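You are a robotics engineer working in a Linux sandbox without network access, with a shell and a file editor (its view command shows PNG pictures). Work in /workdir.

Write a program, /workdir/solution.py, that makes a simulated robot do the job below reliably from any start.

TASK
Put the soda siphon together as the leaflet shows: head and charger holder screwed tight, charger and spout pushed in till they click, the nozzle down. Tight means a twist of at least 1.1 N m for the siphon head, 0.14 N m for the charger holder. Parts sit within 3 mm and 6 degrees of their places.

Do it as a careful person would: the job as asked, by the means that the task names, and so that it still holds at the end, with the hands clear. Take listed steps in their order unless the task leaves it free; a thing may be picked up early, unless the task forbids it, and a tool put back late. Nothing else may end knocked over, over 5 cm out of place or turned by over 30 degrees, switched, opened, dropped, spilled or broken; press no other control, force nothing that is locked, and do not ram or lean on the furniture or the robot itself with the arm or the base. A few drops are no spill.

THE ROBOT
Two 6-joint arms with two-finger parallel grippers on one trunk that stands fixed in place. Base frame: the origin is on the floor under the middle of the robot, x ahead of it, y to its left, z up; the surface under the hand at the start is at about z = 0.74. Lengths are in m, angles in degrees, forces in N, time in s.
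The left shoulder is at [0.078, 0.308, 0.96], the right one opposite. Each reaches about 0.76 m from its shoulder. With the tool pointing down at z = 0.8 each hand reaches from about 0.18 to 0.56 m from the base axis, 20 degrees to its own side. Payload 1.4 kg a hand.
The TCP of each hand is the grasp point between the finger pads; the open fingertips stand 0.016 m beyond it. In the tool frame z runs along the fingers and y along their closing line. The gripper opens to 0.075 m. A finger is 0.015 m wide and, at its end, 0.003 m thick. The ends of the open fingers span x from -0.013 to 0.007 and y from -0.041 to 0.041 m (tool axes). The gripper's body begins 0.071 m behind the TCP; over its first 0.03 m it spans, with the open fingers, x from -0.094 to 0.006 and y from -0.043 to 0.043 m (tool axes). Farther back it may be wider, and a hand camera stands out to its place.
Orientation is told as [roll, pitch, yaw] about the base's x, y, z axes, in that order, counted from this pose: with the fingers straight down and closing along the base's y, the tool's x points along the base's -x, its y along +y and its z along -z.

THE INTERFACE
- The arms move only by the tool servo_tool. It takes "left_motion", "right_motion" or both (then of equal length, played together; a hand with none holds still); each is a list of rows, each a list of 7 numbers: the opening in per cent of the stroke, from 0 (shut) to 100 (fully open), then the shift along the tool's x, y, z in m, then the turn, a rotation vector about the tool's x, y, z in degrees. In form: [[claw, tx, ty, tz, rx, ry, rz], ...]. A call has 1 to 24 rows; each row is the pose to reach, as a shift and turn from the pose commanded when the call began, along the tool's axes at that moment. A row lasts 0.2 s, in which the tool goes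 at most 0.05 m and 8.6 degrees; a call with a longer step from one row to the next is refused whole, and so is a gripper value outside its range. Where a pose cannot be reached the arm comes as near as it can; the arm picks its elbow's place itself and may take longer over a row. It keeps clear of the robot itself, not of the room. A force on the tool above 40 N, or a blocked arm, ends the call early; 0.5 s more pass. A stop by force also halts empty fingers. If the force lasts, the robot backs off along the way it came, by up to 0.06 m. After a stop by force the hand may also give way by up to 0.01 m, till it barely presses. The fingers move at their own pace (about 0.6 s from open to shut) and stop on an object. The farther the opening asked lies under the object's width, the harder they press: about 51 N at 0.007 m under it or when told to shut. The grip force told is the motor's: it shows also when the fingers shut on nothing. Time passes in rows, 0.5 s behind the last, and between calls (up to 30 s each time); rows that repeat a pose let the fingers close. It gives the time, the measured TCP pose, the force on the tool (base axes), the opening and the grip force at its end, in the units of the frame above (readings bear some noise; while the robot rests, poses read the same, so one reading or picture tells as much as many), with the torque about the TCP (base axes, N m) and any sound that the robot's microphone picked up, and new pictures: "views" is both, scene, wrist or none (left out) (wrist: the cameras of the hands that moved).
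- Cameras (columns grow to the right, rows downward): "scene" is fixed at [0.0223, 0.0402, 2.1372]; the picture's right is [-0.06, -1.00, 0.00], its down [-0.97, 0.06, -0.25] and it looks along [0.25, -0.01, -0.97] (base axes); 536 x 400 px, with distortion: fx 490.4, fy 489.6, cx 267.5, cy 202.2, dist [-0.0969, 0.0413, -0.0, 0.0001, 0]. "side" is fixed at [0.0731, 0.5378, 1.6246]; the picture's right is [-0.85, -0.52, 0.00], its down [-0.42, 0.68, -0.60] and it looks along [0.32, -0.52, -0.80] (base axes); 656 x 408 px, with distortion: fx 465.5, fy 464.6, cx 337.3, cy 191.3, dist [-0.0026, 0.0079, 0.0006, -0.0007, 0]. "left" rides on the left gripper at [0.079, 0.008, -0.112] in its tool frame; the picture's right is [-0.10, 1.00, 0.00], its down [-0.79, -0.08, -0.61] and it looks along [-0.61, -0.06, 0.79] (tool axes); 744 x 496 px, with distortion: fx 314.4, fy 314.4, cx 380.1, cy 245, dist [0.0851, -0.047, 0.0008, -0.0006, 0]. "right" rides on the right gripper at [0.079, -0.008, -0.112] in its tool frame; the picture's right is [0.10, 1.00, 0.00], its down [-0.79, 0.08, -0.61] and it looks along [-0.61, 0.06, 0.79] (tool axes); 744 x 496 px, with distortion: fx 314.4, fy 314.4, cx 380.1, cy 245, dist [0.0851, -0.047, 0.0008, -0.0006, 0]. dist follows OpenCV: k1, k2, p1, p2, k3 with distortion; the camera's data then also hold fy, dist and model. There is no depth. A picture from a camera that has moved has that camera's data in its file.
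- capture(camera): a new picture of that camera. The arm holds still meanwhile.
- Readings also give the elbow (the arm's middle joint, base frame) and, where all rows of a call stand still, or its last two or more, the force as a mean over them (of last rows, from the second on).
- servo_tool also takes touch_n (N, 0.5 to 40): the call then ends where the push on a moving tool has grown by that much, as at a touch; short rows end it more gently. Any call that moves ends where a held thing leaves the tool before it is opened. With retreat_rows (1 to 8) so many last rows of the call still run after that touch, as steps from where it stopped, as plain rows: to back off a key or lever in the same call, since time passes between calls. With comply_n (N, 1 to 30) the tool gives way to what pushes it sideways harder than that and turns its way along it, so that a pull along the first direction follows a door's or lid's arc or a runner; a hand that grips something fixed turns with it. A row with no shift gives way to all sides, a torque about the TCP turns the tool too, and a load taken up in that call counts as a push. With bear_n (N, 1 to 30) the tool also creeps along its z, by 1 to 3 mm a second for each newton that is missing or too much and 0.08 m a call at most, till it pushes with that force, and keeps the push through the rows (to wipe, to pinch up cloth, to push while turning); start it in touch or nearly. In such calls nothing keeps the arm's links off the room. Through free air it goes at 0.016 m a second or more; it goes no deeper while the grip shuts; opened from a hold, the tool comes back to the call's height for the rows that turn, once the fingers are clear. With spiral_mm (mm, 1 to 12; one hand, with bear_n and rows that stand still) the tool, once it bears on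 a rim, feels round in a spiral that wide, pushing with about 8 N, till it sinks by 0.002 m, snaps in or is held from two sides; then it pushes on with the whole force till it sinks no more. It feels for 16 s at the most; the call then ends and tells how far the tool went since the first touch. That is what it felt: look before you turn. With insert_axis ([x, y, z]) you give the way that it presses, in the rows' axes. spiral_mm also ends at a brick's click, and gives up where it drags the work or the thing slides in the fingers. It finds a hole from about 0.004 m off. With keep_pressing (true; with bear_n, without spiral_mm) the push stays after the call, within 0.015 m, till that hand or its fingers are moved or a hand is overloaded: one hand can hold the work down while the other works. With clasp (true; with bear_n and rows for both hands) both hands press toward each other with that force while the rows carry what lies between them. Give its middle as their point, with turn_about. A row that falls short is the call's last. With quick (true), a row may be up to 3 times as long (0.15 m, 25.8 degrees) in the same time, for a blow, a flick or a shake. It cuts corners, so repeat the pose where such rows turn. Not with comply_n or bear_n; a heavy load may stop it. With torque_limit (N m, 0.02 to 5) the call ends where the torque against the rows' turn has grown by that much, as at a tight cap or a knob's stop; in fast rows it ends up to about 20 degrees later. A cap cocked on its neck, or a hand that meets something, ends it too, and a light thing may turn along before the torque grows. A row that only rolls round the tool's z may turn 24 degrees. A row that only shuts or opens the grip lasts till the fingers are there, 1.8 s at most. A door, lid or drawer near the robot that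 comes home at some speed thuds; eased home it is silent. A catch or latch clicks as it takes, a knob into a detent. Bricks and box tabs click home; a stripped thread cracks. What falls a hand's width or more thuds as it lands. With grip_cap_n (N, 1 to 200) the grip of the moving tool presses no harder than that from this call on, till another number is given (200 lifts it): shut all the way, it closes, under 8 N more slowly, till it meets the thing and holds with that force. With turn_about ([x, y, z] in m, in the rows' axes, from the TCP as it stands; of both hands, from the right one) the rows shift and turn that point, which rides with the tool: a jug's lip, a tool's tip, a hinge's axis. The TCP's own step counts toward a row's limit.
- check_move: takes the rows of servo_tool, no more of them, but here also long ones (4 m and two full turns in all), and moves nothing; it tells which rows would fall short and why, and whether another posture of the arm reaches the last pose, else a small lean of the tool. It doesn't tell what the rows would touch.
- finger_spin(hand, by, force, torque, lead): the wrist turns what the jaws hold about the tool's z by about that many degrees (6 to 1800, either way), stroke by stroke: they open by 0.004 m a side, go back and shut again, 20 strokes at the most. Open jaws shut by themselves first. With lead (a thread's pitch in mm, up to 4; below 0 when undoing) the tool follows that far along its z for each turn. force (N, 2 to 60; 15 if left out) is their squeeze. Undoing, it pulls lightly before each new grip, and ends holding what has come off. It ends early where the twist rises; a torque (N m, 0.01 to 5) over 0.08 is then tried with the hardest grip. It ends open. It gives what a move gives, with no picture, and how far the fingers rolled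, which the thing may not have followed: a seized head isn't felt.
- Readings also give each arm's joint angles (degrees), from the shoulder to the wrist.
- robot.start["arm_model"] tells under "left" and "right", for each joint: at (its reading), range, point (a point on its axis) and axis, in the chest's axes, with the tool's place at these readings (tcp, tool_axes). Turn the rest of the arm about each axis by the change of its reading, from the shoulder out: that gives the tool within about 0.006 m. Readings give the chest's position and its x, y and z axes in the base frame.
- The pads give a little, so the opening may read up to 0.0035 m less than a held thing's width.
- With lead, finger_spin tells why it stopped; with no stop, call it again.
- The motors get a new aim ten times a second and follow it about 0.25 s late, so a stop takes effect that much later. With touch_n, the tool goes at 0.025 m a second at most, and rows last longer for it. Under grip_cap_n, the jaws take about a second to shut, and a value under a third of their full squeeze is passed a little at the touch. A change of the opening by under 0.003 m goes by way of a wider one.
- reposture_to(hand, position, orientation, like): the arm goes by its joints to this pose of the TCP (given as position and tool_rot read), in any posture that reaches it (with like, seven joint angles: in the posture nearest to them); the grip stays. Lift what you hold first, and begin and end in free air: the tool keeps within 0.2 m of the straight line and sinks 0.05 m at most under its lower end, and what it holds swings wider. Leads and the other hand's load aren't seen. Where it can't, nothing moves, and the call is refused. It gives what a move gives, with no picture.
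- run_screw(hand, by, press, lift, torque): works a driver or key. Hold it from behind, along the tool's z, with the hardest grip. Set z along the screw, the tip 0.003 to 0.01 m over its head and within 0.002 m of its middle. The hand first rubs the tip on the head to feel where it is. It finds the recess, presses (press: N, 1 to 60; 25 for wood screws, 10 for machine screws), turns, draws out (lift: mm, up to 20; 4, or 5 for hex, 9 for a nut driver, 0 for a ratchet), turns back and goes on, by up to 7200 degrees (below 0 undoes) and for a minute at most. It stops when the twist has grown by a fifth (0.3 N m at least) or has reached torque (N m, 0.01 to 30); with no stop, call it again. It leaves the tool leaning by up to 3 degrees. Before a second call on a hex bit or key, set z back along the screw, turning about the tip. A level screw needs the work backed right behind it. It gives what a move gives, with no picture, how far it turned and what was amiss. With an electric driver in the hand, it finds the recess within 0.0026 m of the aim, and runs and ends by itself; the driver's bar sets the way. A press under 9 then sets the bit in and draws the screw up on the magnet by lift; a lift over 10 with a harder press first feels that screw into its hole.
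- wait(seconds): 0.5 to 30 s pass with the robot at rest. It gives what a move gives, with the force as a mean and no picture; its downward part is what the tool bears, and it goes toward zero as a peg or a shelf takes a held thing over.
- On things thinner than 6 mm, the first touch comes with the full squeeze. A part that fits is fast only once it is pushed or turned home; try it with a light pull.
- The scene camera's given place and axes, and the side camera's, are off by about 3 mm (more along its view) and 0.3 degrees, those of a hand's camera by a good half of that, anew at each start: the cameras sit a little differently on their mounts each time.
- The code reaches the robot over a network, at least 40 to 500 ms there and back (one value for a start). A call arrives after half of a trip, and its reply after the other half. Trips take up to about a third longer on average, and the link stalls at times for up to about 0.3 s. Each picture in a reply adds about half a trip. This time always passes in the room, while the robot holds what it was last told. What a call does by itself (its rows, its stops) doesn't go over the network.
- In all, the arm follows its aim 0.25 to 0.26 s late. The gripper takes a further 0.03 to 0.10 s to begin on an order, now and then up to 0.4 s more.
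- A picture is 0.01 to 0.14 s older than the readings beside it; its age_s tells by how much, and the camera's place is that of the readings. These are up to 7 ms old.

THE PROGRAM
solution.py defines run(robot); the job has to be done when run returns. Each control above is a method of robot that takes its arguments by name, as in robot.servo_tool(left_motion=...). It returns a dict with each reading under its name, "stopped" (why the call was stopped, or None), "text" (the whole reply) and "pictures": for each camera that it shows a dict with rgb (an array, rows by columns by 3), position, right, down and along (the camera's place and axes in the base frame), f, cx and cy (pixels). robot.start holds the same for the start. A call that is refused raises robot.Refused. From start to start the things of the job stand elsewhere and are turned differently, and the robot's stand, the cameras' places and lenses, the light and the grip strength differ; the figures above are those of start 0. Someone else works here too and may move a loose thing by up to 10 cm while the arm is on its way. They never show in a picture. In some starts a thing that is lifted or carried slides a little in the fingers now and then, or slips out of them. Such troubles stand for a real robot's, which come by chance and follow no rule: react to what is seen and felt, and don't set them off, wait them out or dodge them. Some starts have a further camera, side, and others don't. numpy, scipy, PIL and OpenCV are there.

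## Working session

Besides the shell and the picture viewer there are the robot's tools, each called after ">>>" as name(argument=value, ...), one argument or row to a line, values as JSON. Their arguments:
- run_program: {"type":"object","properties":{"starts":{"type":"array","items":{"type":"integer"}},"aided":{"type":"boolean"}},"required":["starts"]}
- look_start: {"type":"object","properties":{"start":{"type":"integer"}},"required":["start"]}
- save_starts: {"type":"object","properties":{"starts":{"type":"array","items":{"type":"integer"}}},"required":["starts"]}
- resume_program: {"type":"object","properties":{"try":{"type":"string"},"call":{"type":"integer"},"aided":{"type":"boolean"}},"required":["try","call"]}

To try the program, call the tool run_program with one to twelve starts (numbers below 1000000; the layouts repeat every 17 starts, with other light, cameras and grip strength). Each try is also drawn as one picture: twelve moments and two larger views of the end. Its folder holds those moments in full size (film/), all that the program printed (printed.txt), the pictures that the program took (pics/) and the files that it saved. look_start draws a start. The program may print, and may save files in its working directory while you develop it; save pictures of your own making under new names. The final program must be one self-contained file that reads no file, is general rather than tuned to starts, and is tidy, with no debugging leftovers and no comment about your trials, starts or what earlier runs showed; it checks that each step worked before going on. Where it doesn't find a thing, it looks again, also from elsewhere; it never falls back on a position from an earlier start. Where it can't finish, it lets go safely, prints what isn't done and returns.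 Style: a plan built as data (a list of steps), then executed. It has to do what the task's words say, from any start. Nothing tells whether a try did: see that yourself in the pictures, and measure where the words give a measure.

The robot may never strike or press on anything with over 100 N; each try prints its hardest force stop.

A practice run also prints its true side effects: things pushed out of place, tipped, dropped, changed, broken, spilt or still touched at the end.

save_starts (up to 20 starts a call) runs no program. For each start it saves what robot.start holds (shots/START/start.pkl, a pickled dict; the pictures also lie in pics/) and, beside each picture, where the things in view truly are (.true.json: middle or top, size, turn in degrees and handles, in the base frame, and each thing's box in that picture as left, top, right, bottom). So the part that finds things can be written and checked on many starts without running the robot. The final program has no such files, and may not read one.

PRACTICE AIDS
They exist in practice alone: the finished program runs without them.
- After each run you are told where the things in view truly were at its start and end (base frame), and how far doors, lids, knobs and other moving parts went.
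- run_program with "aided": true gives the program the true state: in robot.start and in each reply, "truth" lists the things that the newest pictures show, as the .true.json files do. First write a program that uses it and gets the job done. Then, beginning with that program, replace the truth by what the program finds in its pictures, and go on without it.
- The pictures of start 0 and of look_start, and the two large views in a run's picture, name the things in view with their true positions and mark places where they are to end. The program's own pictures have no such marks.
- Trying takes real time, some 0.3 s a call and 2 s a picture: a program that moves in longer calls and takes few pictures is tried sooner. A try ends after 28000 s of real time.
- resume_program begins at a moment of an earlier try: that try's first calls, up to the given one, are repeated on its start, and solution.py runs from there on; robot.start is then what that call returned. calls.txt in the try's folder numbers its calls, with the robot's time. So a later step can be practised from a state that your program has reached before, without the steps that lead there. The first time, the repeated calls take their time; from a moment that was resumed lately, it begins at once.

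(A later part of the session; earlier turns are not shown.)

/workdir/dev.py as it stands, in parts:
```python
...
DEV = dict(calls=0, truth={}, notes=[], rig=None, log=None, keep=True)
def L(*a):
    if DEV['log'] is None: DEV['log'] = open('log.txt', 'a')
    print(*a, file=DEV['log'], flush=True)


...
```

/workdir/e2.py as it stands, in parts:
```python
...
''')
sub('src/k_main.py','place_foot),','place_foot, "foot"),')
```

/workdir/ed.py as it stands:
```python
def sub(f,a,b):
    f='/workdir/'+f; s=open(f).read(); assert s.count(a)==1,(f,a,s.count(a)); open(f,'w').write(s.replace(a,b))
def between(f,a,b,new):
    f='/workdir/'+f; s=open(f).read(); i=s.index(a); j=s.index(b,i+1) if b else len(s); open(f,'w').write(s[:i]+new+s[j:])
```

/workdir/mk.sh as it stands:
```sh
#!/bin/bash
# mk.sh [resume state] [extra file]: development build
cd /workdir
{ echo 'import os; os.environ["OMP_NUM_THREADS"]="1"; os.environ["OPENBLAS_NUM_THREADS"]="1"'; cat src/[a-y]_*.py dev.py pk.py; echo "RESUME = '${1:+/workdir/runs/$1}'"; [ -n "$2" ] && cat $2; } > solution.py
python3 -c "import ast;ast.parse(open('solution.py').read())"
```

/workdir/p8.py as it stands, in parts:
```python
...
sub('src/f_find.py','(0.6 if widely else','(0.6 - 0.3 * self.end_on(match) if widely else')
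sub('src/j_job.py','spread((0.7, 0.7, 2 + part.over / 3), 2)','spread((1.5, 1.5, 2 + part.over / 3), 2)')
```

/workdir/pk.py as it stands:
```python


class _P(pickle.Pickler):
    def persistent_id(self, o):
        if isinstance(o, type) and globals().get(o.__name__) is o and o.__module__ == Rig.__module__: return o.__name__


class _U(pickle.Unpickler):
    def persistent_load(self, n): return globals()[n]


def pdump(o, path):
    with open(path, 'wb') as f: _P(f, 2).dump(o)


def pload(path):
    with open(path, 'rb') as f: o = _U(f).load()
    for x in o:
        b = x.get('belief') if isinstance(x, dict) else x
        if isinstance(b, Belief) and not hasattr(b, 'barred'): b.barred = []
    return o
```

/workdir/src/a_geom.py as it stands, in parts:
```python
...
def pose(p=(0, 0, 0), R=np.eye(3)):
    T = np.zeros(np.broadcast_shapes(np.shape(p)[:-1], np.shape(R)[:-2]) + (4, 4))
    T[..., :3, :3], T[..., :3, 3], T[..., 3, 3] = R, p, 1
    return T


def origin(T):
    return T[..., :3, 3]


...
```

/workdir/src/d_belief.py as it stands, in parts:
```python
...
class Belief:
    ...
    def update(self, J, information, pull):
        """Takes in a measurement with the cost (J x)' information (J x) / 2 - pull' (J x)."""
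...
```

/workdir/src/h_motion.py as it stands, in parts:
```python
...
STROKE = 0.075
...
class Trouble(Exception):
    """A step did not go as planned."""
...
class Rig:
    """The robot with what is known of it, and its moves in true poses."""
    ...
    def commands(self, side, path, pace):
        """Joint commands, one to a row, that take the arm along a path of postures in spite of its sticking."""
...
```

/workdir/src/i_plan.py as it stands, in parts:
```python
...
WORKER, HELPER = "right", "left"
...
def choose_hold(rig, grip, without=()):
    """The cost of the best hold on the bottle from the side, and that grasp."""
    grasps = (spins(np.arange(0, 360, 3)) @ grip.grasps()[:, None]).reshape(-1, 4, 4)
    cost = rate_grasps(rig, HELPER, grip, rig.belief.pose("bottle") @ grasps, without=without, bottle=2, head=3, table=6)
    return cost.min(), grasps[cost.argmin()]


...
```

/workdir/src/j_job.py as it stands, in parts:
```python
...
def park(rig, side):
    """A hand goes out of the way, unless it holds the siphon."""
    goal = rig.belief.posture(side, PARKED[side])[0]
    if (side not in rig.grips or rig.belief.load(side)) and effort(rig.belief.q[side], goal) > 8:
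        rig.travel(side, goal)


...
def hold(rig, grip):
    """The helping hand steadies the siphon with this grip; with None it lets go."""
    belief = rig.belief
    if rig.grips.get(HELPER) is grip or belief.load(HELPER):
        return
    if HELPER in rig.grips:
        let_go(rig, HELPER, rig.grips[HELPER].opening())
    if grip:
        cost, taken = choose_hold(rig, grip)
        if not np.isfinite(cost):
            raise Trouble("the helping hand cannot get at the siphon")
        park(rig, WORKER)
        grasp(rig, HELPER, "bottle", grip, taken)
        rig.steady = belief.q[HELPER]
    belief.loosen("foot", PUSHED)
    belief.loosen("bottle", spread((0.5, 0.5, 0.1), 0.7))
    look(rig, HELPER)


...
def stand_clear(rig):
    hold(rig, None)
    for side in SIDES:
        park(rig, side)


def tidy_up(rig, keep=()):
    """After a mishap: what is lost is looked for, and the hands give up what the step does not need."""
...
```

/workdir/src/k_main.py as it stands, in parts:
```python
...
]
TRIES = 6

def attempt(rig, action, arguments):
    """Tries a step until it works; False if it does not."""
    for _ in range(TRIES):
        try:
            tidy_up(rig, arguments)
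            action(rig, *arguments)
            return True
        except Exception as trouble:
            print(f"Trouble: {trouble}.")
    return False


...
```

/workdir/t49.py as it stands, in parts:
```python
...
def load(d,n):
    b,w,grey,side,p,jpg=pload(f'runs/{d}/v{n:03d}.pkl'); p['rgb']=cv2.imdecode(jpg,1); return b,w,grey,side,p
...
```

>>> run_program(
  starts=[20,46,48,49,50,43,36,39],
  aided=true,
)

```text
start 20: the program ran to its end; ended at 1112 s after 543 calls; force stops 0; side effects: none; picture: runs/031_start20/film.png
truly, at the start (base frame, m): siphon foot middle [0.407, -0.029, 0.751], turned 5.0 degrees; siphon bottle middle [0.268, 0.033, 0.822], turned 55.0 degrees; neck sleeve middle [0.371, 0.107, 0.768], turned 118.0 degrees; riser tube middle [0.223, -0.098, 0.75], turned -41.0 degrees; head gasket middle [0.342, 0.198, 0.743], turned 116.0 degrees; siphon head middle [0.353, -0.268, 0.774], turned -84.0 degrees; siphon spout middle [0.238, -0.321, 0.778], turned -83.0 degrees; soda charger middle [0.441, -0.341, 0.772], turned 72.0 degrees; charger holder middle [0.441, -0.143, 0.777], turned -25.0 degrees; drying block middle [0.23, -0.272, 0.76], turned -83.0 degrees; leaflet middle [0.594, -0.07, 0.873], turned -90.0 degrees; gold strainer lid middle [0.315, 0.43, 0.764], turned -90.0 degrees
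truly, at the end (base frame, m): siphon foot middle [0.345, -0.088, 0.751], turned -74.0 degrees; siphon bottle middle [0.345, -0.089, 0.827], turned -67.0 degrees; neck sleeve middle [0.345, -0.089, 0.888], turned -5.0 degrees; riser tube middle [0.345, -0.089, 0.851], turned 62.0 degrees; head gasket middle [0.345, -0.089, 0.924], turned -111.0 degrees; siphon head middle [0.369, -0.088, 0.932], turned -32.0 degrees; siphon spout middle [0.319, -0.131, 0.933], turned -32.0 degrees; soda charger middle [0.389, -0.117, 0.977], turned 30.0 degrees; charger holder middle [0.389, -0.116, 0.977], turned -29.0 degrees; drying block middle [0.233, -0.272, 0.76], turned -82.0 degrees; gold strainer lid middle [0.315, 0.43, 0.764], turned -90.0 degrees; ice block middle [0.21, 0.47, 0.757], turned -96.0 degrees; gold shaker tin middle [0.315, 0.535, 0.795], turned -90.0 degrees; ice dish middle [0.21, 0.5, 0.744], turned -90.0 degrees; ice block middle [0.21, 0.53, 0.757], turned -82.0 degrees; gold shaker cap middle [0.41, 0.43, 0.751], turned -90.0 degrees

start 46: the program ran to its end; ended at 1217 s after 590 calls; force stops 0; side effects: none; picture: runs/031_start46/film.png
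truly, at the start (base frame, m): siphon foot middle [0.367, 0.061, 0.751], turned 56.0 degrees; siphon bottle middle [0.322, 0.281, 0.822], turned 61.0 degrees; neck sleeve middle [0.415, 0.174, 0.768], turned 78.0 degrees; riser tube middle [0.22, -0.171, 0.75], turned 12.0 degrees; head gasket middle [0.206, 0.267, 0.743], turned 169.0 degrees; siphon head middle [0.405, -0.139, 0.774], turned 59.0 degrees; siphon spout middle [0.284, -0.182, 0.778], turned -92.0 degrees; soda charger middle [0.253, 0.006, 0.772], turned -38.0 degrees; charger holder middle [0.301, -0.309, 0.777], turned 121.0 degrees; drying block middle [0.283, -0.132, 0.76], turned -92.0 degrees; leaflet middle [0.594, 0.03, 0.873], turned -90.0 degrees; gold strainer lid middle [0.315, 0.53, 0.764], turned -90.0 degrees; gold shaker cap middle [0.41, 0.53, 0.751], turned -90.0 degrees; ice block middle [0.21, 0.57, 0.757], turned -96.0 degrees
truly, at the end (base frame, m): siphon foot middle [0.341, -0.016, 0.751], turned -96.0 degrees; siphon bottle middle [0.342, -0.016, 0.827], turned -165.0 degrees; neck sleeve middle [0.342, -0.016, 0.888], turned -171.0 degrees; riser tube middle [0.342, -0.016, 0.851], turned -67.0 degrees; head gasket middle [0.342, -0.016, 0.924], turned 99.0 degrees; siphon head middle [0.366, -0.015, 0.932], turned -31.0 degrees; siphon spout middle [0.317, -0.058, 0.933], turned -31.0 degrees; soda charger middle [0.387, -0.043, 0.977], turned -58.0 degrees; charger holder middle [0.387, -0.043, 0.977], turned 99.0 degrees; garnish tin middle [0.195, -0.49, 0.752], turned -90.0 degrees; drying block middle [0.284, -0.132, 0.76], turned -91.0 degrees; syrup flask middle [0.265, -0.576, 0.751], turned -93.0 degrees; ice block middle [0.21, 0.57, 0.757], turned -96.0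 degrees; gin flask middle [0.125, -0.574, 0.751], turned -86.0 degrees; gold shaker cap middle [0.41, 0.53, 0.751], turned -90.0 degrees; gold shaker tin middle [0.315, 0.635, 0.795], turned -90.0 degrees
truly, parts that move: blue pizza box inner wall turns from 90 (shut) to 0 (open) degrees: 0 at the start, 0 to 0 on the way, 0 at the end; blue pizza box wall top turns from 90 (shut) to 0 (open) degrees: -0 at the start, -0 to -0 on the way, -0 at the end

start 48: the program ran to its end; ended at 1214 s after 598 calls; force stops 0; side effects: none; picture: runs/031_start48/film.png
truly, at the start (base frame, m): siphon foot middle [0.413, 0.052, 0.751], turned -97.0 degrees; siphon bottle middle [0.494, 0.183, 0.822], turned -94.0 degrees; neck sleeve middle [0.309, -0.025, 0.768], turned -124.0 degrees; riser tube middle [0.522, -0.021, 0.75], turned -19.0 degrees; head gasket middle [0.41, 0.251, 0.743], turned -179.0 degrees; siphon head middle [0.471, -0.222, 0.774], turned -165.0 degrees; siphon spout middle [0.343, -0.271, 0.778], turned -100.0 degrees; soda charger middle [0.456, -0.413, 0.772], turned -63.0 degrees; charger holder middle [0.387, -0.339, 0.777], turned 84.0 degrees; drying block middle [0.349, -0.221, 0.76], turned -100.0 degrees; leaflet middle [0.695, -0.094, 0.873], turned -90.0 degrees; garnish tin middle [0.295, -0.59, 0.752], turned -90.0 degrees
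truly, at the end (base frame, m): siphon foot middle [0.317, -0.037, 0.751], turned -179.0 degrees; siphon bottle middle [0.317, -0.037, 0.827], turned -46.0 degrees; neck sleeve middle [0.316, -0.037, 0.888], turned 15.0 degrees; riser tube middle [0.316, -0.036, 0.851], turned -87.0 degrees; head gasket middle [0.316, -0.037, 0.924], turned -40.0 degrees; siphon head middle [0.341, -0.035, 0.932], turned -29.0 degrees; siphon spout middle [0.293, -0.08, 0.933], turned -29.0 degrees; soda charger middle [0.362, -0.062, 0.977], turned -93.0 degrees; charger holder middle [0.362, -0.062, 0.977], turned -131.0 degrees; ice block middle [0.31, 0.47, 0.757], turned -96.0 degrees; drying block middle [0.35, -0.222, 0.76], turned -100.0 degrees; gold strainer lid middle [0.415, 0.43, 0.764], turned -90.0 degrees; ice dish middle [0.31, 0.5, 0.744], turned -90.0 degrees; ice block middle [0.31, 0.53, 0.757], turned -82.0 degrees; gold shaker tin middle [0.415, 0.535, 0.795], turned -90.0 degrees; garnish tin middle [0.295, -0.59, 0.752], turned -90.0 degrees
truly, parts that move: blue pizza box inner wall turns from 90 (shut) to 0 (open) degrees: 0 at the start, 0 to 0 on the way, 0 at the end; blue pizza box left front ear turns from 90 (shut) to 0 (open) degrees: -0 at the start, -0 to -0 on the way, -0 at the end

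start 49: the program ran to its end; ended at 854 s after 454 calls; force stops 0; side effects: siphon holder is still touched; picture: runs/031_start49/film.png
truly, at the start (base frame, m): siphon foot middle [0.397, 0.109, 0.751], turned 67.0 degrees; siphon bottle middle [0.283, 0.077, 0.822], turned -76.0 degrees; neck sleeve middle [0.202, 0.062, 0.768], turned -29.0 degrees; riser tube middle [0.358, -0.043, 0.75], turned 71.0 degrees; head gasket middle [0.208, 0.166, 0.743], turned 58.0 degrees; siphon head middle [0.439, -0.217, 0.774], turned 170.0 degrees; siphon spout middle [0.292, -0.22, 0.778], turned -90.0 degrees; soda charger middle [0.253, -0.28, 0.772], turned 77.0 degrees; charger holder middle [0.238, -0.006, 0.777], turned 72.0 degrees; drying block middle [0.29, -0.17, 0.76], turned -90.0 degrees; leaflet middle [0.583, 0.104, 0.873], turned -90.0 degrees; gold strainer lid middle [0.315, 0.53, 0.764], turned -90.0 degrees; gold shaker cap middle [0.41, 0.53, 0.751], turned -90.0 degrees; ice block middle [0.21, 0.57, 0.757], turned -96.0 degrees; gold shaker tin middle [0.315, 0.635, 0.795], turned -90.0 degrees; ice dish middle [0.21, 0.6, 0.744], turned -90.0 degrees
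truly, at the end (base frame, m): siphon foot middle [0.327, -0.025, 0.751], turned 68.0 degrees; siphon bottle middle [0.326, -0.025, 0.827], turned -159.0 degrees; neck sleeve middle [0.327, -0.025, 0.888], turned -29.0 degrees; riser tube middle [0.327, -0.025, 0.851], turned -135.0 degrees; head gasket middle [0.326, -0.025, 0.924], turned -43.0 degrees; siphon head middle [0.35, -0.023, 0.932], turned -29.0 degrees; siphon spout middle [0.303, -0.068, 0.933], turned -29.0 degrees; soda charger middle [0.371, -0.05, 0.977], turned 7.0 degrees; charger holder middle [0.24, -0.005, 0.82], turned 72.0 degrees; drying block middle [0.295, -0.171, 0.76], turned -88.0 degrees; gold strainer lid middle [0.315, 0.53, 0.764], turned -90.0 degrees; ice block middle [0.21, 0.57, 0.757], turned -96.0 degrees; gold shaker tin middle [0.315, 0.635, 0.795], turned -90.0 degrees; leaflet middle [0.587, 0.106, 0.873], turned -90.0 degrees; ice dish middle [0.21, 0.6, 0.744], turned -90.0 degrees; ice block middle [0.21, 0.63, 0.757], turned -82.0 degrees
truly, parts that move: blue pizza box inner wall turns from 90 (shut) to 0 (open) degrees: 0 at the start, 0 to 0 on the way, 0 at the end; blue pizza box wall top turns from 90 (shut) to 0 (open) degrees: -0 at the start, -0 to -0 on the way, -0 at the end
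#454 the helping hand cannot get at the siphon
#454 the helping hand cannot get at the siphon
#454 the helping hand cannot get at the siphon
#454 the helping hand cannot get at the siphon
#454 the helping hand cannot get at the siphon
#454 the helping hand cannot get at the siphon
FAILED 11 fit ['holder']

start 50: the program ran to its end; ended at 1413 s after 591 calls; force stops 0; side effects: none; picture: runs/031_start50/film.png
truly, at the start (base frame, m): siphon foot middle [0.343, 0.187, 0.751], turned 98.0 degrees; siphon bottle middle [0.389, -0.168, 0.822], turned 79.0 degrees; neck sleeve middle [0.39, -0.078, 0.768], turned 82.0 degrees; riser tube middle [0.494, 0.001, 0.75], turned 6.0 degrees; head gasket middle [0.334, -0.069, 0.743], turned -165.0 degrees; siphon head middle [0.458, -0.316, 0.774], turned -115.0 degrees; siphon spout middle [0.355, -0.356, 0.778], turned -90.0 degrees; soda charger middle [0.298, -0.162, 0.772], turned 167.0 degrees; charger holder middle [0.561, -0.336, 0.777], turned 120.0 degrees; drying block middle [0.353, -0.306, 0.76], turned -90.0 degrees; leaflet middle [0.644, -0.07, 0.873], turned -90.0 degrees; gold strainer lid middle [0.365, 0.43, 0.764], turned -90.0 degrees; garnish tin middle [0.245, -0.59, 0.752], turned -90.0 degrees; gold shaker cap middle [0.46, 0.43, 0.751], turned -90.0 degrees; ice block middle [0.26, 0.47, 0.757], turned -96.0 degrees
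truly, at the end (base frame, m): siphon foot middle [0.28, -0.06, 0.751], turned -179.0 degrees; siphon bottle middle [0.28, -0.06, 0.827], turned 136.0 degrees; neck sleeve middle [0.28, -0.06, 0.888], turned -89.0 degrees; riser tube middle [0.28, -0.059, 0.851], turned 168.0 degrees; siphon head middle [0.304, -0.058, 0.932], turned -30.0 degrees; siphon spout middle [0.256, -0.102, 0.933], turned -30.0 degrees; charger holder middle [0.325, -0.086, 0.977], turned -106.0 degrees; drying block middle [0.353, -0.306, 0.76], turned -90.0 degrees; ice block middle [0.26, 0.47, 0.757], turned -96.0 degrees; gold strainer lid middle [0.365, 0.43, 0.764], turned -90.0 degrees; gold shaker tin middle [0.365, 0.535, 0.795], turned -90.0 degrees; ice dish middle [0.26, 0.5, 0.744], turned -90.0 degrees; ice block middle [0.26, 0.53, 0.757], turned -82.0 degrees; gold shaker cap middle [0.46, 0.43, 0.751], turned -90.0 degrees; garnish tin middle [0.245, -0.59, 0.752], turned -90.0 degrees; syrup flask middle [0.315, -0.676, 0.751], turned -93.0 degrees
truly, parts that move: blue pizza box inner wall turns from 90 (shut) to 0 (open) degrees: 0 at the start, 0 to 0 on the way, 0 at the end

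start 43: the program ran to its end; ended at 1230 s after 595 calls; force stops 0; side effects: none; picture: runs/031_start43/film.png
truly, at the start (base frame, m): siphon foot middle [0.353, -0.092, 0.751], turned -178.0 degrees; siphon bottle middle [0.427, 0.233, 0.822], turned 85.0 degrees; neck sleeve middle [0.356, 0.059, 0.768], turned 2.0 degrees; riser tube middle [0.474, 0.074, 0.75], turned 96.0 degrees; head gasket middle [0.452, 0.011, 0.743], turned -97.0 degrees; siphon head middle [0.501, -0.13, 0.774], turned -139.0 degrees; siphon spout middle [0.392, -0.32, 0.778], turned -90.0 degrees; soda charger middle [0.494, -0.406, 0.772], turned 161.0 degrees; charger holder middle [0.327, -0.415, 0.777], turned 116.0 degrees; drying block middle [0.39, -0.27, 0.76], turned -90.0 degrees; ice block middle [0.31, 0.47, 0.757], turned -96.0 degrees; gold strainer lid middle [0.415, 0.43, 0.764], turned -90.0 degrees; ice dish middle [0.31, 0.5, 0.744], turned -90.0 degrees; ice block middle [0.31, 0.53, 0.757], turned -82.0 degrees; gold shaker tin middle [0.415, 0.535, 0.795], turned -90.0 degrees; gold shaker cap middle [0.51, 0.43, 0.751], turned -90.0 degrees
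truly, at the end (base frame, m): siphon foot middle [0.324, -0.07, 0.751], turned -175.0 degrees; siphon bottle middle [0.324, -0.07, 0.827], turned -27.0 degrees; neck sleeve middle [0.324, -0.07, 0.888], turned 20.0 degrees; riser tube middle [0.324, -0.07, 0.851], turned -55.0 degrees; head gasket middle [0.324, -0.07, 0.924], turned -9.0 degrees; siphon head middle [0.347, -0.067, 0.932], turned -28.0 degrees; siphon spout middle [0.301, -0.114, 0.933], turned -28.0 degrees; soda charger middle [0.37, -0.094, 0.977], turned 120.0 degrees; charger holder middle [0.37, -0.094, 0.977], turned 109.0 degrees; drying block middle [0.391, -0.269, 0.76], turned -90.0 degrees; gold strainer lid middle [0.415, 0.43, 0.764], turned -90.0 degrees; gold shaker tin middle [0.415, 0.535, 0.795], turned -90.0 degrees; garnish tin middle [0.295, -0.59, 0.752], turned -90.0 degrees; gold shaker cap middle [0.51, 0.43, 0.751], turned -90.0 degrees; gin flask middle [0.225, -0.674, 0.751], turned -86.0 degrees; syrup flask middle [0.365, -0.676, 0.751], turned -93.0 degrees
truly, parts that move: blue pizza box inner wall turns from 90 (shut) to 0 (open) degrees: 0 at the start, 0 to 0 on the way, 0 at the end; blue pizza box left front ear turns from 90 (shut) to 0 (open) degrees: -0 at the start, -0 to -0 on the way, -0 at the end; blue pizza box wall top turns from 90 (shut) to 0 (open) degrees: -0 at the start, -0 to -0 on the way, -0 at the end

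start 36: the program ran to its end; ended at 1207 s after 568 calls; force stops 0; side effects: none; picture: runs/031_start36/film.png
truly, at the start (base frame, m): siphon foot middle [0.394, 0.05, 0.751], turned 170.0 degrees; siphon bottle middle [0.31, -0.058, 0.822], turned -79.0 degrees; neck sleeve middle [0.278, -0.142, 0.768], turned 81.0 degrees; riser tube middle [0.257, -0.264, 0.75], turned -25.0 degrees; head gasket middle [0.334, 0.186, 0.743], turned 144.0 degrees; siphon head middle [0.577, -0.432, 0.774], turned -59.0 degrees; siphon spout middle [0.447, -0.257, 0.778], turned -60.0 degrees; soda charger middle [0.433, -0.103, 0.772], turned -167.0 degrees; charger holder middle [0.365, -0.344, 0.777], turned -28.0 degrees; drying block middle [0.42, -0.215, 0.76], turned -60.0 degrees; leaflet middle [0.639, -0.12, 0.873], turned -91.0 degrees; gold strainer lid middle [0.365, 0.38, 0.764], turned -90.0 degrees; gold shaker cap middle [0.46, 0.38, 0.751], turned -90.0 degrees; ice block middle [0.26, 0.42, 0.757], turned -96.0 degrees; ice dish middle [0.26, 0.45, 0.744], turned -90.0 degrees; gold shaker tin middle [0.365, 0.485, 0.795], turned -90.0 degrees
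truly, at the end (base frame, m): siphon foot middle [0.323, -0.039, 0.751], turned -46.0 degrees; siphon bottle middle [0.323, -0.039, 0.827], turned 147.0 degrees; neck sleeve middle [0.324, -0.039, 0.888], turned 138.0 degrees; riser tube middle [0.324, -0.039, 0.851], turned -163.0 degrees; siphon head middle [0.347, -0.037, 0.932], turned -29.0 degrees; siphon spout middle [0.3, -0.082, 0.933], turned -29.0 degrees; soda charger middle [0.369, -0.064, 0.977], turned 176.0 degrees; charger holder middle [0.369, -0.064, 0.977], turned -43.0 degrees; ice block middle [0.26, 0.42, 0.757], turned -96.0 degrees; gold strainer lid middle [0.365, 0.38, 0.764], turned -90.0 degrees; gold shaker tin middle [0.365, 0.485, 0.795], turned -90.0 degrees; ice dish middle [0.26, 0.45, 0.744], turned -90.0 degrees; ice block middle [0.26, 0.48, 0.757], turned -82.0 degrees; drying block middle [0.419, -0.215, 0.76], turned -60.0 degrees; gold shaker cap middle [0.46, 0.38, 0.751], turned -90.0 degrees; garnish tin middle [0.245, -0.64, 0.752], turned -90.0 degrees

start 39: the program ran to its end; ended at 1349 s after 618 calls; force stops 0; side effects: none; picture: runs/031_start39/film.png
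truly, at the start (base frame, m): siphon foot middle [0.409, 0.031, 0.751], turned -72.0 degrees; siphon bottle middle [0.534, 0.123, 0.822], turned 100.0 degrees; neck sleeve middle [0.36, -0.153, 0.768], turned -111.0 degrees; riser tube middle [0.274, -0.19, 0.75], turned -162.0 degrees; head gasket middle [0.29, 0.146, 0.743], turned -115.0 degrees; siphon head middle [0.277, -0.017, 0.774], turned 13.0 degrees; siphon spout middle [0.342, -0.32, 0.778], turned -90.0 degrees; soda charger middle [0.306, -0.136, 0.772], turned 157.0 degrees; charger holder middle [0.258, -0.379, 0.777], turned 77.0 degrees; drying block middle [0.34, -0.27, 0.76], turned -90.0 degrees; leaflet middle [0.638, -0.19, 0.873], turned -93.0 degrees; garnish tin middle [0.245, -0.59, 0.752], turned -90.0 degrees
truly, at the end (base frame, m): siphon foot middle [0.317, -0.044, 0.751], turned 152.0 degrees; siphon bottle middle [0.316, -0.044, 0.827], turned -154.0 degrees; neck sleeve middle [0.317, -0.044, 0.888], turned -50.0 degrees; riser tube middle [0.317, -0.044, 0.851], turned 90.0 degrees; head gasket middle [0.317, -0.044, 0.924], turned -40.0 degrees; siphon head middle [0.34, -0.043, 0.932], turned -30.0 degrees; siphon spout middle [0.292, -0.087, 0.933], turned -30.0 degrees; soda charger middle [0.361, -0.07, 0.977], turned 88.0 degrees; charger holder middle [0.362, -0.07, 0.977], turned -117.0 degrees; drying block middle [0.34, -0.27, 0.76], turned -90.0 degrees; ice block middle [0.26, 0.47, 0.757], turned -96.0 degrees; gold strainer lid middle [0.365, 0.43, 0.764], turned -90.0 degrees; ice dish middle [0.26, 0.5, 0.744], turned -90.0 degrees; gold shaker tin middle [0.365, 0.535, 0.795], turned -90.0 degrees; ice block middle [0.26, 0.53, 0.757], turned -82.0 degrees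; gold shaker cap middle [0.46, 0.43, 0.751], turned -90.0 degrees
truly, parts that move: blue pizza box inner wall turns from 90 (shut) to 0 (open) degrees: 0 at the start, 0 to 0 on the way, 0 at the end; blue pizza box wall top turns from 90 (shut) to 0 (open) degrees: -0 at the start, -0 to -0 on the way, -0 at the end
#28 the head has slipped out of the fingers
```

```bash
cd /workdir && grep -n "^== \|^!!\|TAKE" runs/031_start49/log.txt | cut -c1-170 | tail -22; sed -n '/== step 11/,$p' runs/031_start49/log.txt | cut -c1-200 | head -50; grep -n "^!!" runs/031_*/log.txt | cut -c1-200
```

```text
121:   TAKE sleeve right cost 1.0 grip (0, 0, 53) tilt 10 up 0.2
173:== step 4 fit ['tube'] after call 115 real 243s cpu 39
174:   TAKE tube left cost 2.9 grip (0, 0, 152.5) tilt 80 up -1.0
225:== step 5 fit ['gasket'] after call 144 real 291s cpu 44
226:   TAKE gasket left cost 1.3 grip (0, 0, 3.6) tilt 20 up 0.3
284:== step 6 fit ['head'] after call 180 real 334s cpu 50
285:   TAKE head right cost 0.7 grip (0, 0, 46.5) tilt 10 up -0.2
344:== step 7 screw ['head'] after call 213 real 392s cpu 60
523:== step 8 swivel [] after call 347 real 800s cpu 83
571:== step 9 fit ['spout'] after call 377 real 849s cpu 89
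583:   TAKE spout right cost 0.7 grip (-17, 0, 0) tilt 10 up -0.2
629:== step 10 fit ['charger'] after call 409 real 918s cpu 99
630:   TAKE charger right cost 1.3 grip (0, 0, 42) tilt 20 up -0.3
686:== step 11 fit ['holder'] after call 440 real 977s cpu 103
691:   TAKE holder right cost 5.4 grip (0, 0, 48) tilt 20 up 0.3
708:!! TROUBLE after call 454: the helping hand cannot get at the siphon < fit hold
718:!! TROUBLE after call 454: the helping hand cannot get at the siphon < fit hold
728:!! TROUBLE after call 454: the helping hand cannot get at the siphon < fit hold
738:!! TROUBLE after call 454: the helping hand cannot get at the siphon < fit hold
748:!! TROUBLE after call 454: the helping hand cannot get at the siphon < fit hold
758:!! TROUBLE after call 454: the helping hand cannot get at the siphon < fit hold
777:== FAILED
== step 11 fit ['holder'] after call 440 real 977s cpu 103
 #441 830s servo l n2 p[314.2 -29.4 910. ] F[ 1.5 -0.2 -2.3] T[0.08, -0.15, -0.02] w69.7/0   
 #442 832s servo l n11 p[333.6   4.  927.6] F[-7.1 -0.7  2.2] T[-0.07, 0.02, 0.07] w69.7/0   
   go miss [1.  0.1 5.2] 0.8deg
 #443 LOOK l  left+0.59/1 bott+0.61/1 foot+0.81/1 char+0.66/0 head+0.49/1 spou+0.43/1
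   TAKE holder right cost 5.4 grip (0, 0, 48) tilt 20 up 0.3
 #444 839s servo l n24 p[ 247.9  349.8 1002.1] F[ 3.5 -0.8  2. ] T[-0.02, -0.06, 0.04] w69.7/0   
 #445 840s servo r n3 p[ 331.4  -55.3 1077.4] F[-4.1 -5.9 -5.3] T[0.05, 0.01, 0.08] w50.6/0   
 #446 844s servo r n16 p[ 227.8   25.8 1011.1] F[-2.3 -5.  -1.9] T[0.01, -0.08, -0.06] w50.6/0   
 #447 846s servo r n8 p[225.4  12.  841.7] F[-1.1 -0.   1.7] T[-0.07, -0.06, -0.05] w50.6/0   
 #448 LOOK r holder=True righ+0.54/0 bott+0.51/2 foot+0.79/2 hold+0.34/0
 #449 849s servo r n7 p[225.1  -2.2 802.7] F[-0.8  0.1  2.5] T[-0.07, 0.06, -0.11] w50.6/0   
   go miss [-2.   1.6  0.6] 0.7deg
 #450 LOOK r holder=True righ+0.55/1 bott+0.37/3 foot+0.72/0 hold+0.44/3
 #451 851s servo r n4 p[227.   -8.8 791. ] F[-0.5  0.2  2.3] T[-0.05, 0.01, 0.06] w50.6/0   
   go miss [ 0.9 -0.1  0.2] 0.3deg
   trim True in 0 miss [ 0.9 -0.1  0.2] 0.3deg
 #452 852s servo r n2 p[227.1  -8.7 791. ] F[0.5 1.9 3.6] T[0.02, -0.01, 0.0] w28.6/58   
 #453 854s servo r n6 p[228.1  -8.3 834.1] F[-0.1  0.9 -3.2] T[0.05, 0.05, -0.05] w28.6/58   
   go miss [ 1.   0.4 -1.9] 0.3deg
 #454 LOOK r holder=True righ+0.54/1 bott+0.44/1 foot+0.72/1 bloc+0.65/1 hold+0.59/1
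     holder in hand [-16.6   0.1  48.1] ax [ 19.2   0.2 -54. ] to seat [-136.7  -25.7 -164.3] 0.8deg sd [0.5 0.8 0.9] ERR [-0.4 -0.2 -2.1] tilt 1/0
!! TROUBLE after call 454: the helping hand cannot get at the siphon < fit hold
    foot on None [315.8 -29.8 739.9] tilt 0.6 yaw 14 true [0.327, -0.025, 0.751] z[0.74, 0.762] tilt 0 yaw 68.0
    bottle on foot [-0.7  0.8  5.5] tilt 0.7 yaw 59 true [0.326, -0.025, 0.827] z[0.745, 0.91] tilt 0 yaw -159.0
    sleeve on bottle [  0.1   0.6 115.2] tilt 0.3 yaw -14 true [0.327, -0.025, 0.888] z[0.86, 0.916] tilt 0 yaw -29.0
    tube on sleeve [ -0.5  -0.2 -94. ] tilt 0.2 yaw -74 true [0.327, -0.025, 0.851] z[0.766, 0.937] tilt 0 yaw -135.0
    gasket on tube [  0.3   0.4 155.4] tilt 0.3 yaw -119 true [0.326, -0.025, 0.924] z[0.921, 0.928] tilt 0 yaw -43.0
    head on bottle [  0.6   0.3 154.3] tilt 0.4 yaw -29 true [0.35, -0.023, 0.932] z[0.898, 0.967] tilt 0 yaw -29.0
    spout on head [ -0.1 -32.6  44.7] tilt 0.3 yaw 62 true [0.303, -0.068, 0.933] z[0.916, 0.951] tilt 90 yaw -29.0
    charger on head [51.5 -0.2 45.1] tilt 0.2 yaw 1 true [0.371, -0.05, 0.977] z[0.944, 1.009] tilt 0 yaw 7.0
    holder on right [-16.6   0.1  48.1] tilt 160.5 yaw -94 true [0.24, -0.005, 0.82] z[0.783, 0.857] tilt 0 yaw 72.0
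!! TROUBLE after call 454: the helping hand cannot get at the siphon < fit hold
    foot on None [315.8 -29.8 739.9] tilt 0.6 yaw 14 true [0.327, -0.025, 0.751] z[0.74, 0.762] tilt 0 yaw 68.0
    bottle on foot [-0.7  0.8  5.5] tilt 0.7 yaw 59 true [0.326, -0.025, 0.827] z[0.745, 0.91] tilt 0 yaw -159.0
    sleeve on bottle [  0.1   0.6 115.2] tilt 0.3 yaw -14 true [0.327, -0.025, 0.888] z[0.86, 0.916] tilt 0 yaw -29.0
    tube on sleeve [ -0.5  -0.2 -94. ] tilt 0.2 yaw -74 true [0.327, -0.025, 0.851] z[0.766, 0.937] tilt 0 yaw -135.0
    gasket on tube [  0.3   0.4 155.4] tilt 0.3 yaw -119 true [0.326, -0.025, 0.924] z[0.921, 0.928] tilt 0 yaw -43.0
    head on bottle [  0.6   0.3 154.3] tilt 0.4 yaw -29 true [0.35, -0.023, 0.932] z[0.898, 0.967] tilt 0 yaw -29.0
    spout on head [ -0.1 -32.6  44.7] tilt 0.3 yaw 62 true [0.303, -0.068, 0.933] z[0.916, 0.951] tilt 90 yaw -29.0
    charger on head [51.5 -0.2 45.1] tilt 0.2 yaw 1 true [0.371, -0.05, 0.977] z[0.944, 1.009] tilt 0 yaw 7.0
    holder on right [-16.6   0.1  48.1] tilt 160.5 yaw -94 true [0.24, -0.005, 0.82] z[0.783, 0.857] tilt 0 yaw 72.0
!! TROUBLE after call 454: the helping hand cannot get at the siphon < fit hold
    foot on None [315.8 -29.8 739.9] tilt 0.6 yaw 14 true [0.327, -0.025, 0.751] z[0.74, 0.762] tilt 0 yaw 68.0
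    bottle on foot [-0.7  0.8  5.5] tilt 0.7 yaw 59 true [0.326, -0.025, 0.827] z[0.745, 0.91] tilt 0 yaw -159.0
    sleeve on bottle [  0.1   0.6 115.2] tilt 0.3 yaw -14 true [0.327, -0.025, 0.888] z[0.86, 0.916] tilt 0 yaw -29.0
    tube on sleeve [ -0.5  -0.2 -94. ] tilt 0.2 yaw -74 true [0.327, -0.025, 0.851] z[0.766, 0.937] tilt 0 yaw -135.0
    gasket on tube [  0.3   0.4 155.4] tilt 0.3 yaw -119 true [0.326, -0.025, 0.924] z[0.921, 0.928] tilt 0 yaw -43.0
    head on bottle [  0.6   0.3 154.3] tilt 0.4 yaw -29 true [0.35, -0.023, 0.932] z[0.898, 0.967] tilt 0 yaw -29.0
    spout on head [ -0.1 -32.6  44.7] tilt 0.3 yaw 62 true [0.303, -0.068, 0.933] z[0.916, 0.951] tilt 90 yaw -29.0
runs/031_start39/log.txt:28:!! TROUBLE after call 28: the head has slipped out of the fingers < place_foot move take go follow play feel_grips
runs/031_start49/log.txt:708:!! TROUBLE after call 454: the helping hand cannot get at the siphon < fit hold
runs/031_start49/log.txt:718:!! TROUBLE after call 454: the helping hand cannot get at the siphon < fit hold
runs/031_start49/log.txt:728:!! TROUBLE after call 454: the helping hand cannot get at the siphon < fit hold
runs/031_start49/log.txt:738:!! TROUBLE after call 454: the helping hand cannot get at the siphon < fit hold
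runs/031_start49/log.txt:748:!! TROUBLE after call 454: the helping hand cannot get at the siphon < fit hold
runs/031_start49/log.txt:758:!! TROUBLE after call 454: the helping hand cannot get at the siphon < fit hold
```

```bash
cd /workdir && cat lib.py; cat show.sh
```

```text
import os; os.environ['OMP_NUM_THREADS']='1'; os.environ['OPENBLAS_NUM_THREADS']='1'
import glob,pickle,time
for _f in sorted(glob.glob('/workdir/src/[a-y]_*.py')): exec(compile(open(_f).read(),_f,'exec'))
from dv import *
exec(open('/workdir/pk.py').read())
np.set_printoptions(precision=2,suppress=True,linewidth=200)
cv2.setNumThreads(1)
NAMES={'siphon foot':'foot','siphon bottle':'bottle','neck sleeve':'sleeve','riser tube':'tube','head gasket':'gasket','siphon head':'head','siphon spout':'spout','soda charger':'charger','charger holder':'holder','drying block':'block','leaflet':'leaflet'}
def state(d,i):
    s,_,tr,_=pload(f'/workdir/runs/{d}/state{i}.pkl'); rig=Rig.__new__(Rig); vars(rig).update(s); return rig
fmt=lambda a:' '.join('  .' if not np.isfinite(x) else f'{x:3.0f}' for x in a)
import json
def captures(d):
    """call number -> (side, picture, q)"""
    ns=[int(l.split()[0]) for l in open(f'/workdir/runs/{d}/calls.txt') if 'capture' in l]
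    fs=[f for f in sorted(glob.glob(f'/workdir/runs/{d}/pics/*.png'),key=lambda f:int(os.path.basename(f).split('_')[0])) if not os.path.basename(f).startswith('000')]
    C=calls(d); return ns,fs,C
def shot(rig,f,C,n):
    side=f.split('_')[-1][:-4]; p=json.load(open(f[:-4]+'.json')); p['rgb']=cv2.imread(f)[...,::-1].copy(); s=Shot(rig.eyes,side,p); s.q=[c for c in C if c[0]<n][-1][4]; return s
#!/bin/bash
# show.sh RUN from-pattern [lines]
grep -v "go miss" /workdir/runs/$1/log.txt | awk "/$2/,0" | grep -v '^  File\|^    ~\|^    [a-z_]*(' | grep -v "^ #.*servo.*n[1-4] p.*/[0-9]*  *$" | sed 's/ T\[[^]]*\]//; s/  */ /g' | cut -c1-${4:-175} | head -${3:-70}
```

```bash
cd /workdir && grep -l "slipped" runs/*/log.txt; for r in 031_start39 030_start44 028_start20; do echo "--- $r"; grep -B4 -m1 "slipped" runs/$r/log.txt | cut -c1-260; done; sed -n 29,75p runs/031_start39/log.txt | grep -v "go miss" | cut -c1-150
```

```text
runs/028_start20/log.txt
runs/029_start44/log.txt
runs/030_start44/log.txt
runs/031_start39/log.txt
--- 031_start39
 #26 74s servo r n3 p[251.8 -34.5 797.9] F[ 1.5 -0.2  2.7] T[0.02, -0.01, 0.04] w56.4/0   
   trim True in 1 miss [ 0.7 -0.4 -0.7] 0.1deg
 #27 76s servo r n2 p[251.2 -35.1 798.1] F[ 0.8 -0.9  3.8] T[0.13, -0.07, 0.02] w34.8/59   
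 #28 78s servo r n6 p[248.8 -36.3 839.5] F[-0.3  0.3 -3.2] T[0.04, -0.03, -0.05] w0.0/44   
!! TROUBLE after call 28: the head has slipped out of the fingers < place_foot move take go follow play feel_grips
--- 030_start44
   go miss [-3.8  3.5 -6.7] 1.1deg
 #28 LOOK l foot=True left+0.50/1 bott+0.44/2 foot+0.73/2 bloc+0.85/1 tube+0.26/0 slee+0.76/1
     foot in hand [ -1.1 -37.3  18.3] ax [ -0.1  14.  -55.6]
 #29 70s servo l n12 p[341.9  51.2 805.5] F[ 2.4 -3.7 -0.6] T[-0.02, 0.06, 0.06] w0.0/34  stopped in row 10 (left hand): the held thing left the tool; the commanded pose is now the measured one stopped in row 10 (left hand): the held thing left the tool; the c
!! TROUBLE after call 29: the foot has slipped out of the fingers < place_foot move set_down hover travel follow play feel_grips
--- 028_start20
   go miss [-1.8 -1.2 -2.1] 0.4deg
 #210 LOOK r head=True righ+0.55/0 bott+0.36/2 foot+0.74/1 hold+0.89/1 char+0.69/1 head+0.41/1
     head in hand [ 7.   1.7 58.4] ax [ -7.9  -2.1 -56.7] to seat [  16.3 -159.3 -123.6] 2.0deg sd [12.7  1.4  0.8] ERR [-2.  -0.4  0.9] tilt 2/1
 #211 381s servo r n5 p[ 334.8 -255.1  977.4] F[-0.5  0.1 -3. ] T[0.04, -0.09, -0.04] w0.0/44   
!! TROUBLE after call 211: the head has slipped out of the fingers < fit insert hover travel follow play feel_grips
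    foot on None [399.9  32.3 739.9] tilt 0.0 yaw -0 true [0.409, 0.031, 0.751] z[0.74, 0.762] tilt 0 yaw -72.0
 #29 78s servo r n12 p[248.4 -36.6 839.5] F[-0.3 -0.2 -0.7] T[0.01, 0.01, -0.02] w0.0/43  stopped in row 1 (right hand): the held thing left the tool;
 #30 80s servo r n6 p[272.3 -64.7 955.6] F[-0.7  0.4 -2.1] T[0.03, -0.1, -0.04] w74.9/0   
 #32 86s servo r n20 p[ 249.4 -349.3 1001.5] F[3.6 0.4 2.1] T[-0.06, -0.04, 0.07] w74.9/0   
 #33 89s servo l n14 p[263.3 171.3 965.9] F[-0.7  1.1  2.2] T[0.08, -0.01, -0.06] w75.1/0   
 #35 122s servo l n6 p[283.6 101.7 912.5] F[-0.1  0.7  2.6] T[0.11, -0.02, -0.03] w75.1/0   
 #36 LOOK l head=True left+0.67/0 foot+0.73/1 bloc+0.62/1 tube+0.52/1 slee+0.66/0 hold+0.80/1 char+0.56/0 head+0.48/1 spou+0.44/0
   TAKE head left cost 1.9 grip (0, 0, 46.5) tilt 20 up -0.3
 #37 153s servo l n20 p[300.8 -10.2 848.7] F[-7.1  4.5  0.4] T[-0.05, 0.02, 0.04] w56.1/0   
 #38 LOOK l head=True left+0.56/1 foot+0.67/3 bloc+0.69/1 tube+0.63/0 slee+0.73/1 hold+0.76/1 char+0.58/1 head+0.51/2 spou+0.33/0
 #39 157s servo l n6 p[284.3 -27.7 811.9] F[0.6 0.6 2.1] T[-0.03, 0.09, -0.03] w56.1/0   
 #40 LOOK l head=True left+0.55/1 foot+0.71/1 bloc+0.66/0 tube+0.67/0 hold+0.78/1 char+0.64/1 head+0.53/1
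 #41 159s servo l n4 p[277.5 -33.1 803.5] F[0.6 0.5 2.3] T[-0.03, 0.02, -0.02] w56.1/0   
 #42 161s servo l n3 p[276.4 -32.4 803.4] F[0.6 0.4 3.5] T[-0.03, -0.06, -0.04] w56.1/0   
   trim True in 1 miss [-0.4 -1.   0.9] 0.2deg
 #43 162s servo l n2 p[275.8 -32.  803.3] F[0.3 0.7 3. ] T[-0.06, -0.06, 0.02] w34.7/59   
 #44 164s servo l n6 p[275.5 -28.6 836.2] F[-0.1 -0.6 -4.2] T[-0.12, 0.01, 0.02] w34.7/59   
 #45 LOOK l head=True left+0.50/1 foot+0.76/1 bloc+0.62/1 tube+0.54/0 hold+0.81/1 char+0.45/0 head+0.47/1
     head in hand [18.1 -0.3 55.5] ax [-20.7   0.2 -53.4] to seat [-282.5 -159.8 -114.1] 35.8deg sd [ 8.4 14.8  0.9] ERR [-2.5 -0.1  1.4] tilt 36/36
 #46 169s servo l n10 p[427.1 -94.2 834.8] F[-8.8  9.4 -2.6] T[-0.11, 0.01, 0.06] w34.7/59   
 #47 LOOK l head=True left+0.49/1 bloc+0.60/1 tube+0.67/2 slee+0.67/1 char+0.61/1 head+0.47/0
     head in hand [18.1 -0.1 55.8] ax [-20.7  -0.1 -53.4] to seat [ -96.2 -224.1 -125.9] 0.4deg sd [11.8  5.2  0.8] ERR [-1.  -0.6  0.6] tilt 0/1
 #48 172s servo l n6 p[421.  -89.2 800.5] F[ 3.8 -2.7  2.8] T[0.12, 0.04, 0.04] w34.7/59   
 #49 173s servo l n4 p[422.3 -94.5 799.6] F[-3.1  4.8  1.1] T[0.1, 0.04, 0.0] w34.7/59   
 #50 175s servo l n2 p[423.6 -98.2 800.6] F[-3.3  4.3  1.2] T[0.1, -0.01, 0.0] w47.9/0   
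 #51 176s servo l n6 p[423.2 -86.8 837.8] F[ 7.6 -8.9  0.1] T[0.01, -0.03, 0.06] w47.9/0   
 #52 LOOK l head=True left+0.53/1 bloc+0.43/1 tube+0.65/1 slee+0.56/1 char+0.63/0 head+0.47/2 spou?0.25/0
   TAKE foot left cost 0.9 grip (0, 35.6, 16) tilt 14 up 0.0
 #53 184s servo l n20 p[400.8  12.  823. ] F[ 7.2 -5.  -1.2] T[0.02, 0.07, -0.08] w28.7/0   
 #54 LOOK l foot=True left+0.55/1 bott+0.70/2 foot+0.70/1 slee+0.71/1 head+0.49/1
 #55 186s servo l n6 p[402.7   5.4 783. ] F[0.5 0.5 2.6] T[0.04, 0.08, -0.08] w28.7/0   
 #56 LOOK l foot=True left+0.58/1 foot+0.71/3 slee+0.58/2 head+0.43/2
 #57 188s servo l n5 p[400.8   0.9 768. ] F[-6.4  5.4  1.6] T[-0.01, 0.05, -0.02] w28.7/0   
   trim True in 0 miss [0.2 0.5 1. ] 0.1deg
 #58 190s servo l n2 p[401.6   0.5 768. ] F[-5.1  4.3  2.5] T[-0.06, 0.05, -0.08] w9.2/60   
 #59 192s servo l n6 p[399.3   1.3 808.7] F[ 0.3 -0.1 -3.9] T[-0.07, -0.03, -0.02] w9.2/59   
 #60 LOOK l foot=True left+0.57/1 bott+0.69/1 foot+0.74/2 slee+0.70/3 head+0.46/1
```

```bash
cd /workdir && cat > /tmp/e3.py <<'EOF'
from ed import *
sub('src/j_job.py', '''        cost, taken = choose_hold(rig, grip)
        if not np.isfinite(cost):
            raise Trouble("the helping hand cannot get at the siphon")
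        park(rig, WORKER)
''', '''        park(rig, WORKER)
        cost, taken = choose_hold(rig, grip)
        if not np.isfinite(cost):
            raise Trouble("the helping hand cannot get at the siphon")
''')
sub('src/k_main.py', 'TRIES = 6', 'TRIES = 8')
sub('src/k_main.py', '''    """Tries a step until it works; False if it does not."""
    for _ in range(TRIES):
        try:
''', '''    """Tries a step until it works, halfway afresh with empty hands; False if it does not."""
    for count in range(TRIES):
        try:
            if count == TRIES // 2:
                tidy_up(rig)
                stand_clear(rig)
''')
sub('dev.py', '''        try:
            tidy_up(rig, arguments)
''', '''        try:
            if k == TRIES // 2:
                tidy_up(rig)
                stand_clear(rig)
            tidy_up(rig, arguments)
''')
EOF
PYTHONPATH=. python3 /tmp/e3.py
cat > drop.py <<'EOF'

# ---- experiment: parts are let fall on the way
DROPS = {}
def _play(self, commands, **options):
    if 'drops' not in DEV:
        rng = np.random.default_rng(int(abs(self.robot.start['left_position'][0]) * 1e5) + DROP_SEED)
        DEV['drops'] = True
        DROPS.update({n: int(rng.integers(4, 22)) for n in DROP_NAMES if rng.random() < DROP_SHARE})
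        L('DROPS', DROPS)
    for side in commands:
        name = self.belief.load(side)
        if name in DROPS and len(commands[side]) >= 5 and len(commands) == 1:
            DROPS[name] -= len(commands[side])
            if DROPS[name] < 0:
                rows = commands[side][:len(commands[side]) + DROPS.pop(name) + 1]
                _play0(self, {side: rows})
                L('!! DROP', name, origin(self.belief.pose(name)) * 1000)
                self.claw[side] = min(100, (self.widths[side] + 0.01) / STROKE * 100)
                _play0(self, {side: np.array([rows[-1]] * 5)})
                self.claw[side] = 0
                _play0(self, {side: np.array([rows[-1]] * 5)})
                return False
    return _play0(self, commands, **options)
_play0, Rig.play = Rig.play, _play
DROP_NAMES = ['bottle', 'sleeve', 'tube', 'gasket', 'head', 'spout', 'charger', 'holder']
DROP_SHARE, DROP_SEED = 0.55, 0
EOF
./mk.sh "" drop.py; grep -n "^== step" runs/031_start20/log.txt
```

```text
1:== step 0 survey [] after call 0 real 0s cpu 1
15:== step 1 place_foot [] after call 20 real 93s cpu 25
42:== step 2 fit ['bottle'] after call 35 real 119s cpu 27
90:== step 3 fit ['sleeve'] after call 62 real 241s cpu 55
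142:== step 4 fit ['tube'] after call 93 real 293s cpu 62
225:== step 5 fit ['gasket'] after call 141 real 366s cpu 72
289:== step 6 fit ['head'] after call 178 real 422s cpu 79
354:== step 7 screw ['head'] after call 213 real 489s cpu 92
508:== step 8 swivel [] after call 327 real 864s cpu 113
544:== step 9 fit ['spout'] after call 349 real 901s cpu 118
606:== step 10 fit ['charger'] after call 384 real 968s cpu 125
668:== step 11 fit ['holder'] after call 418 real 1038s cpu 134
731:== step 12 screw ['holder'] after call 450 real 1106s cpu 139
854:== step 13 stand_clear [] after call 538 real 1423s cpu 148
```

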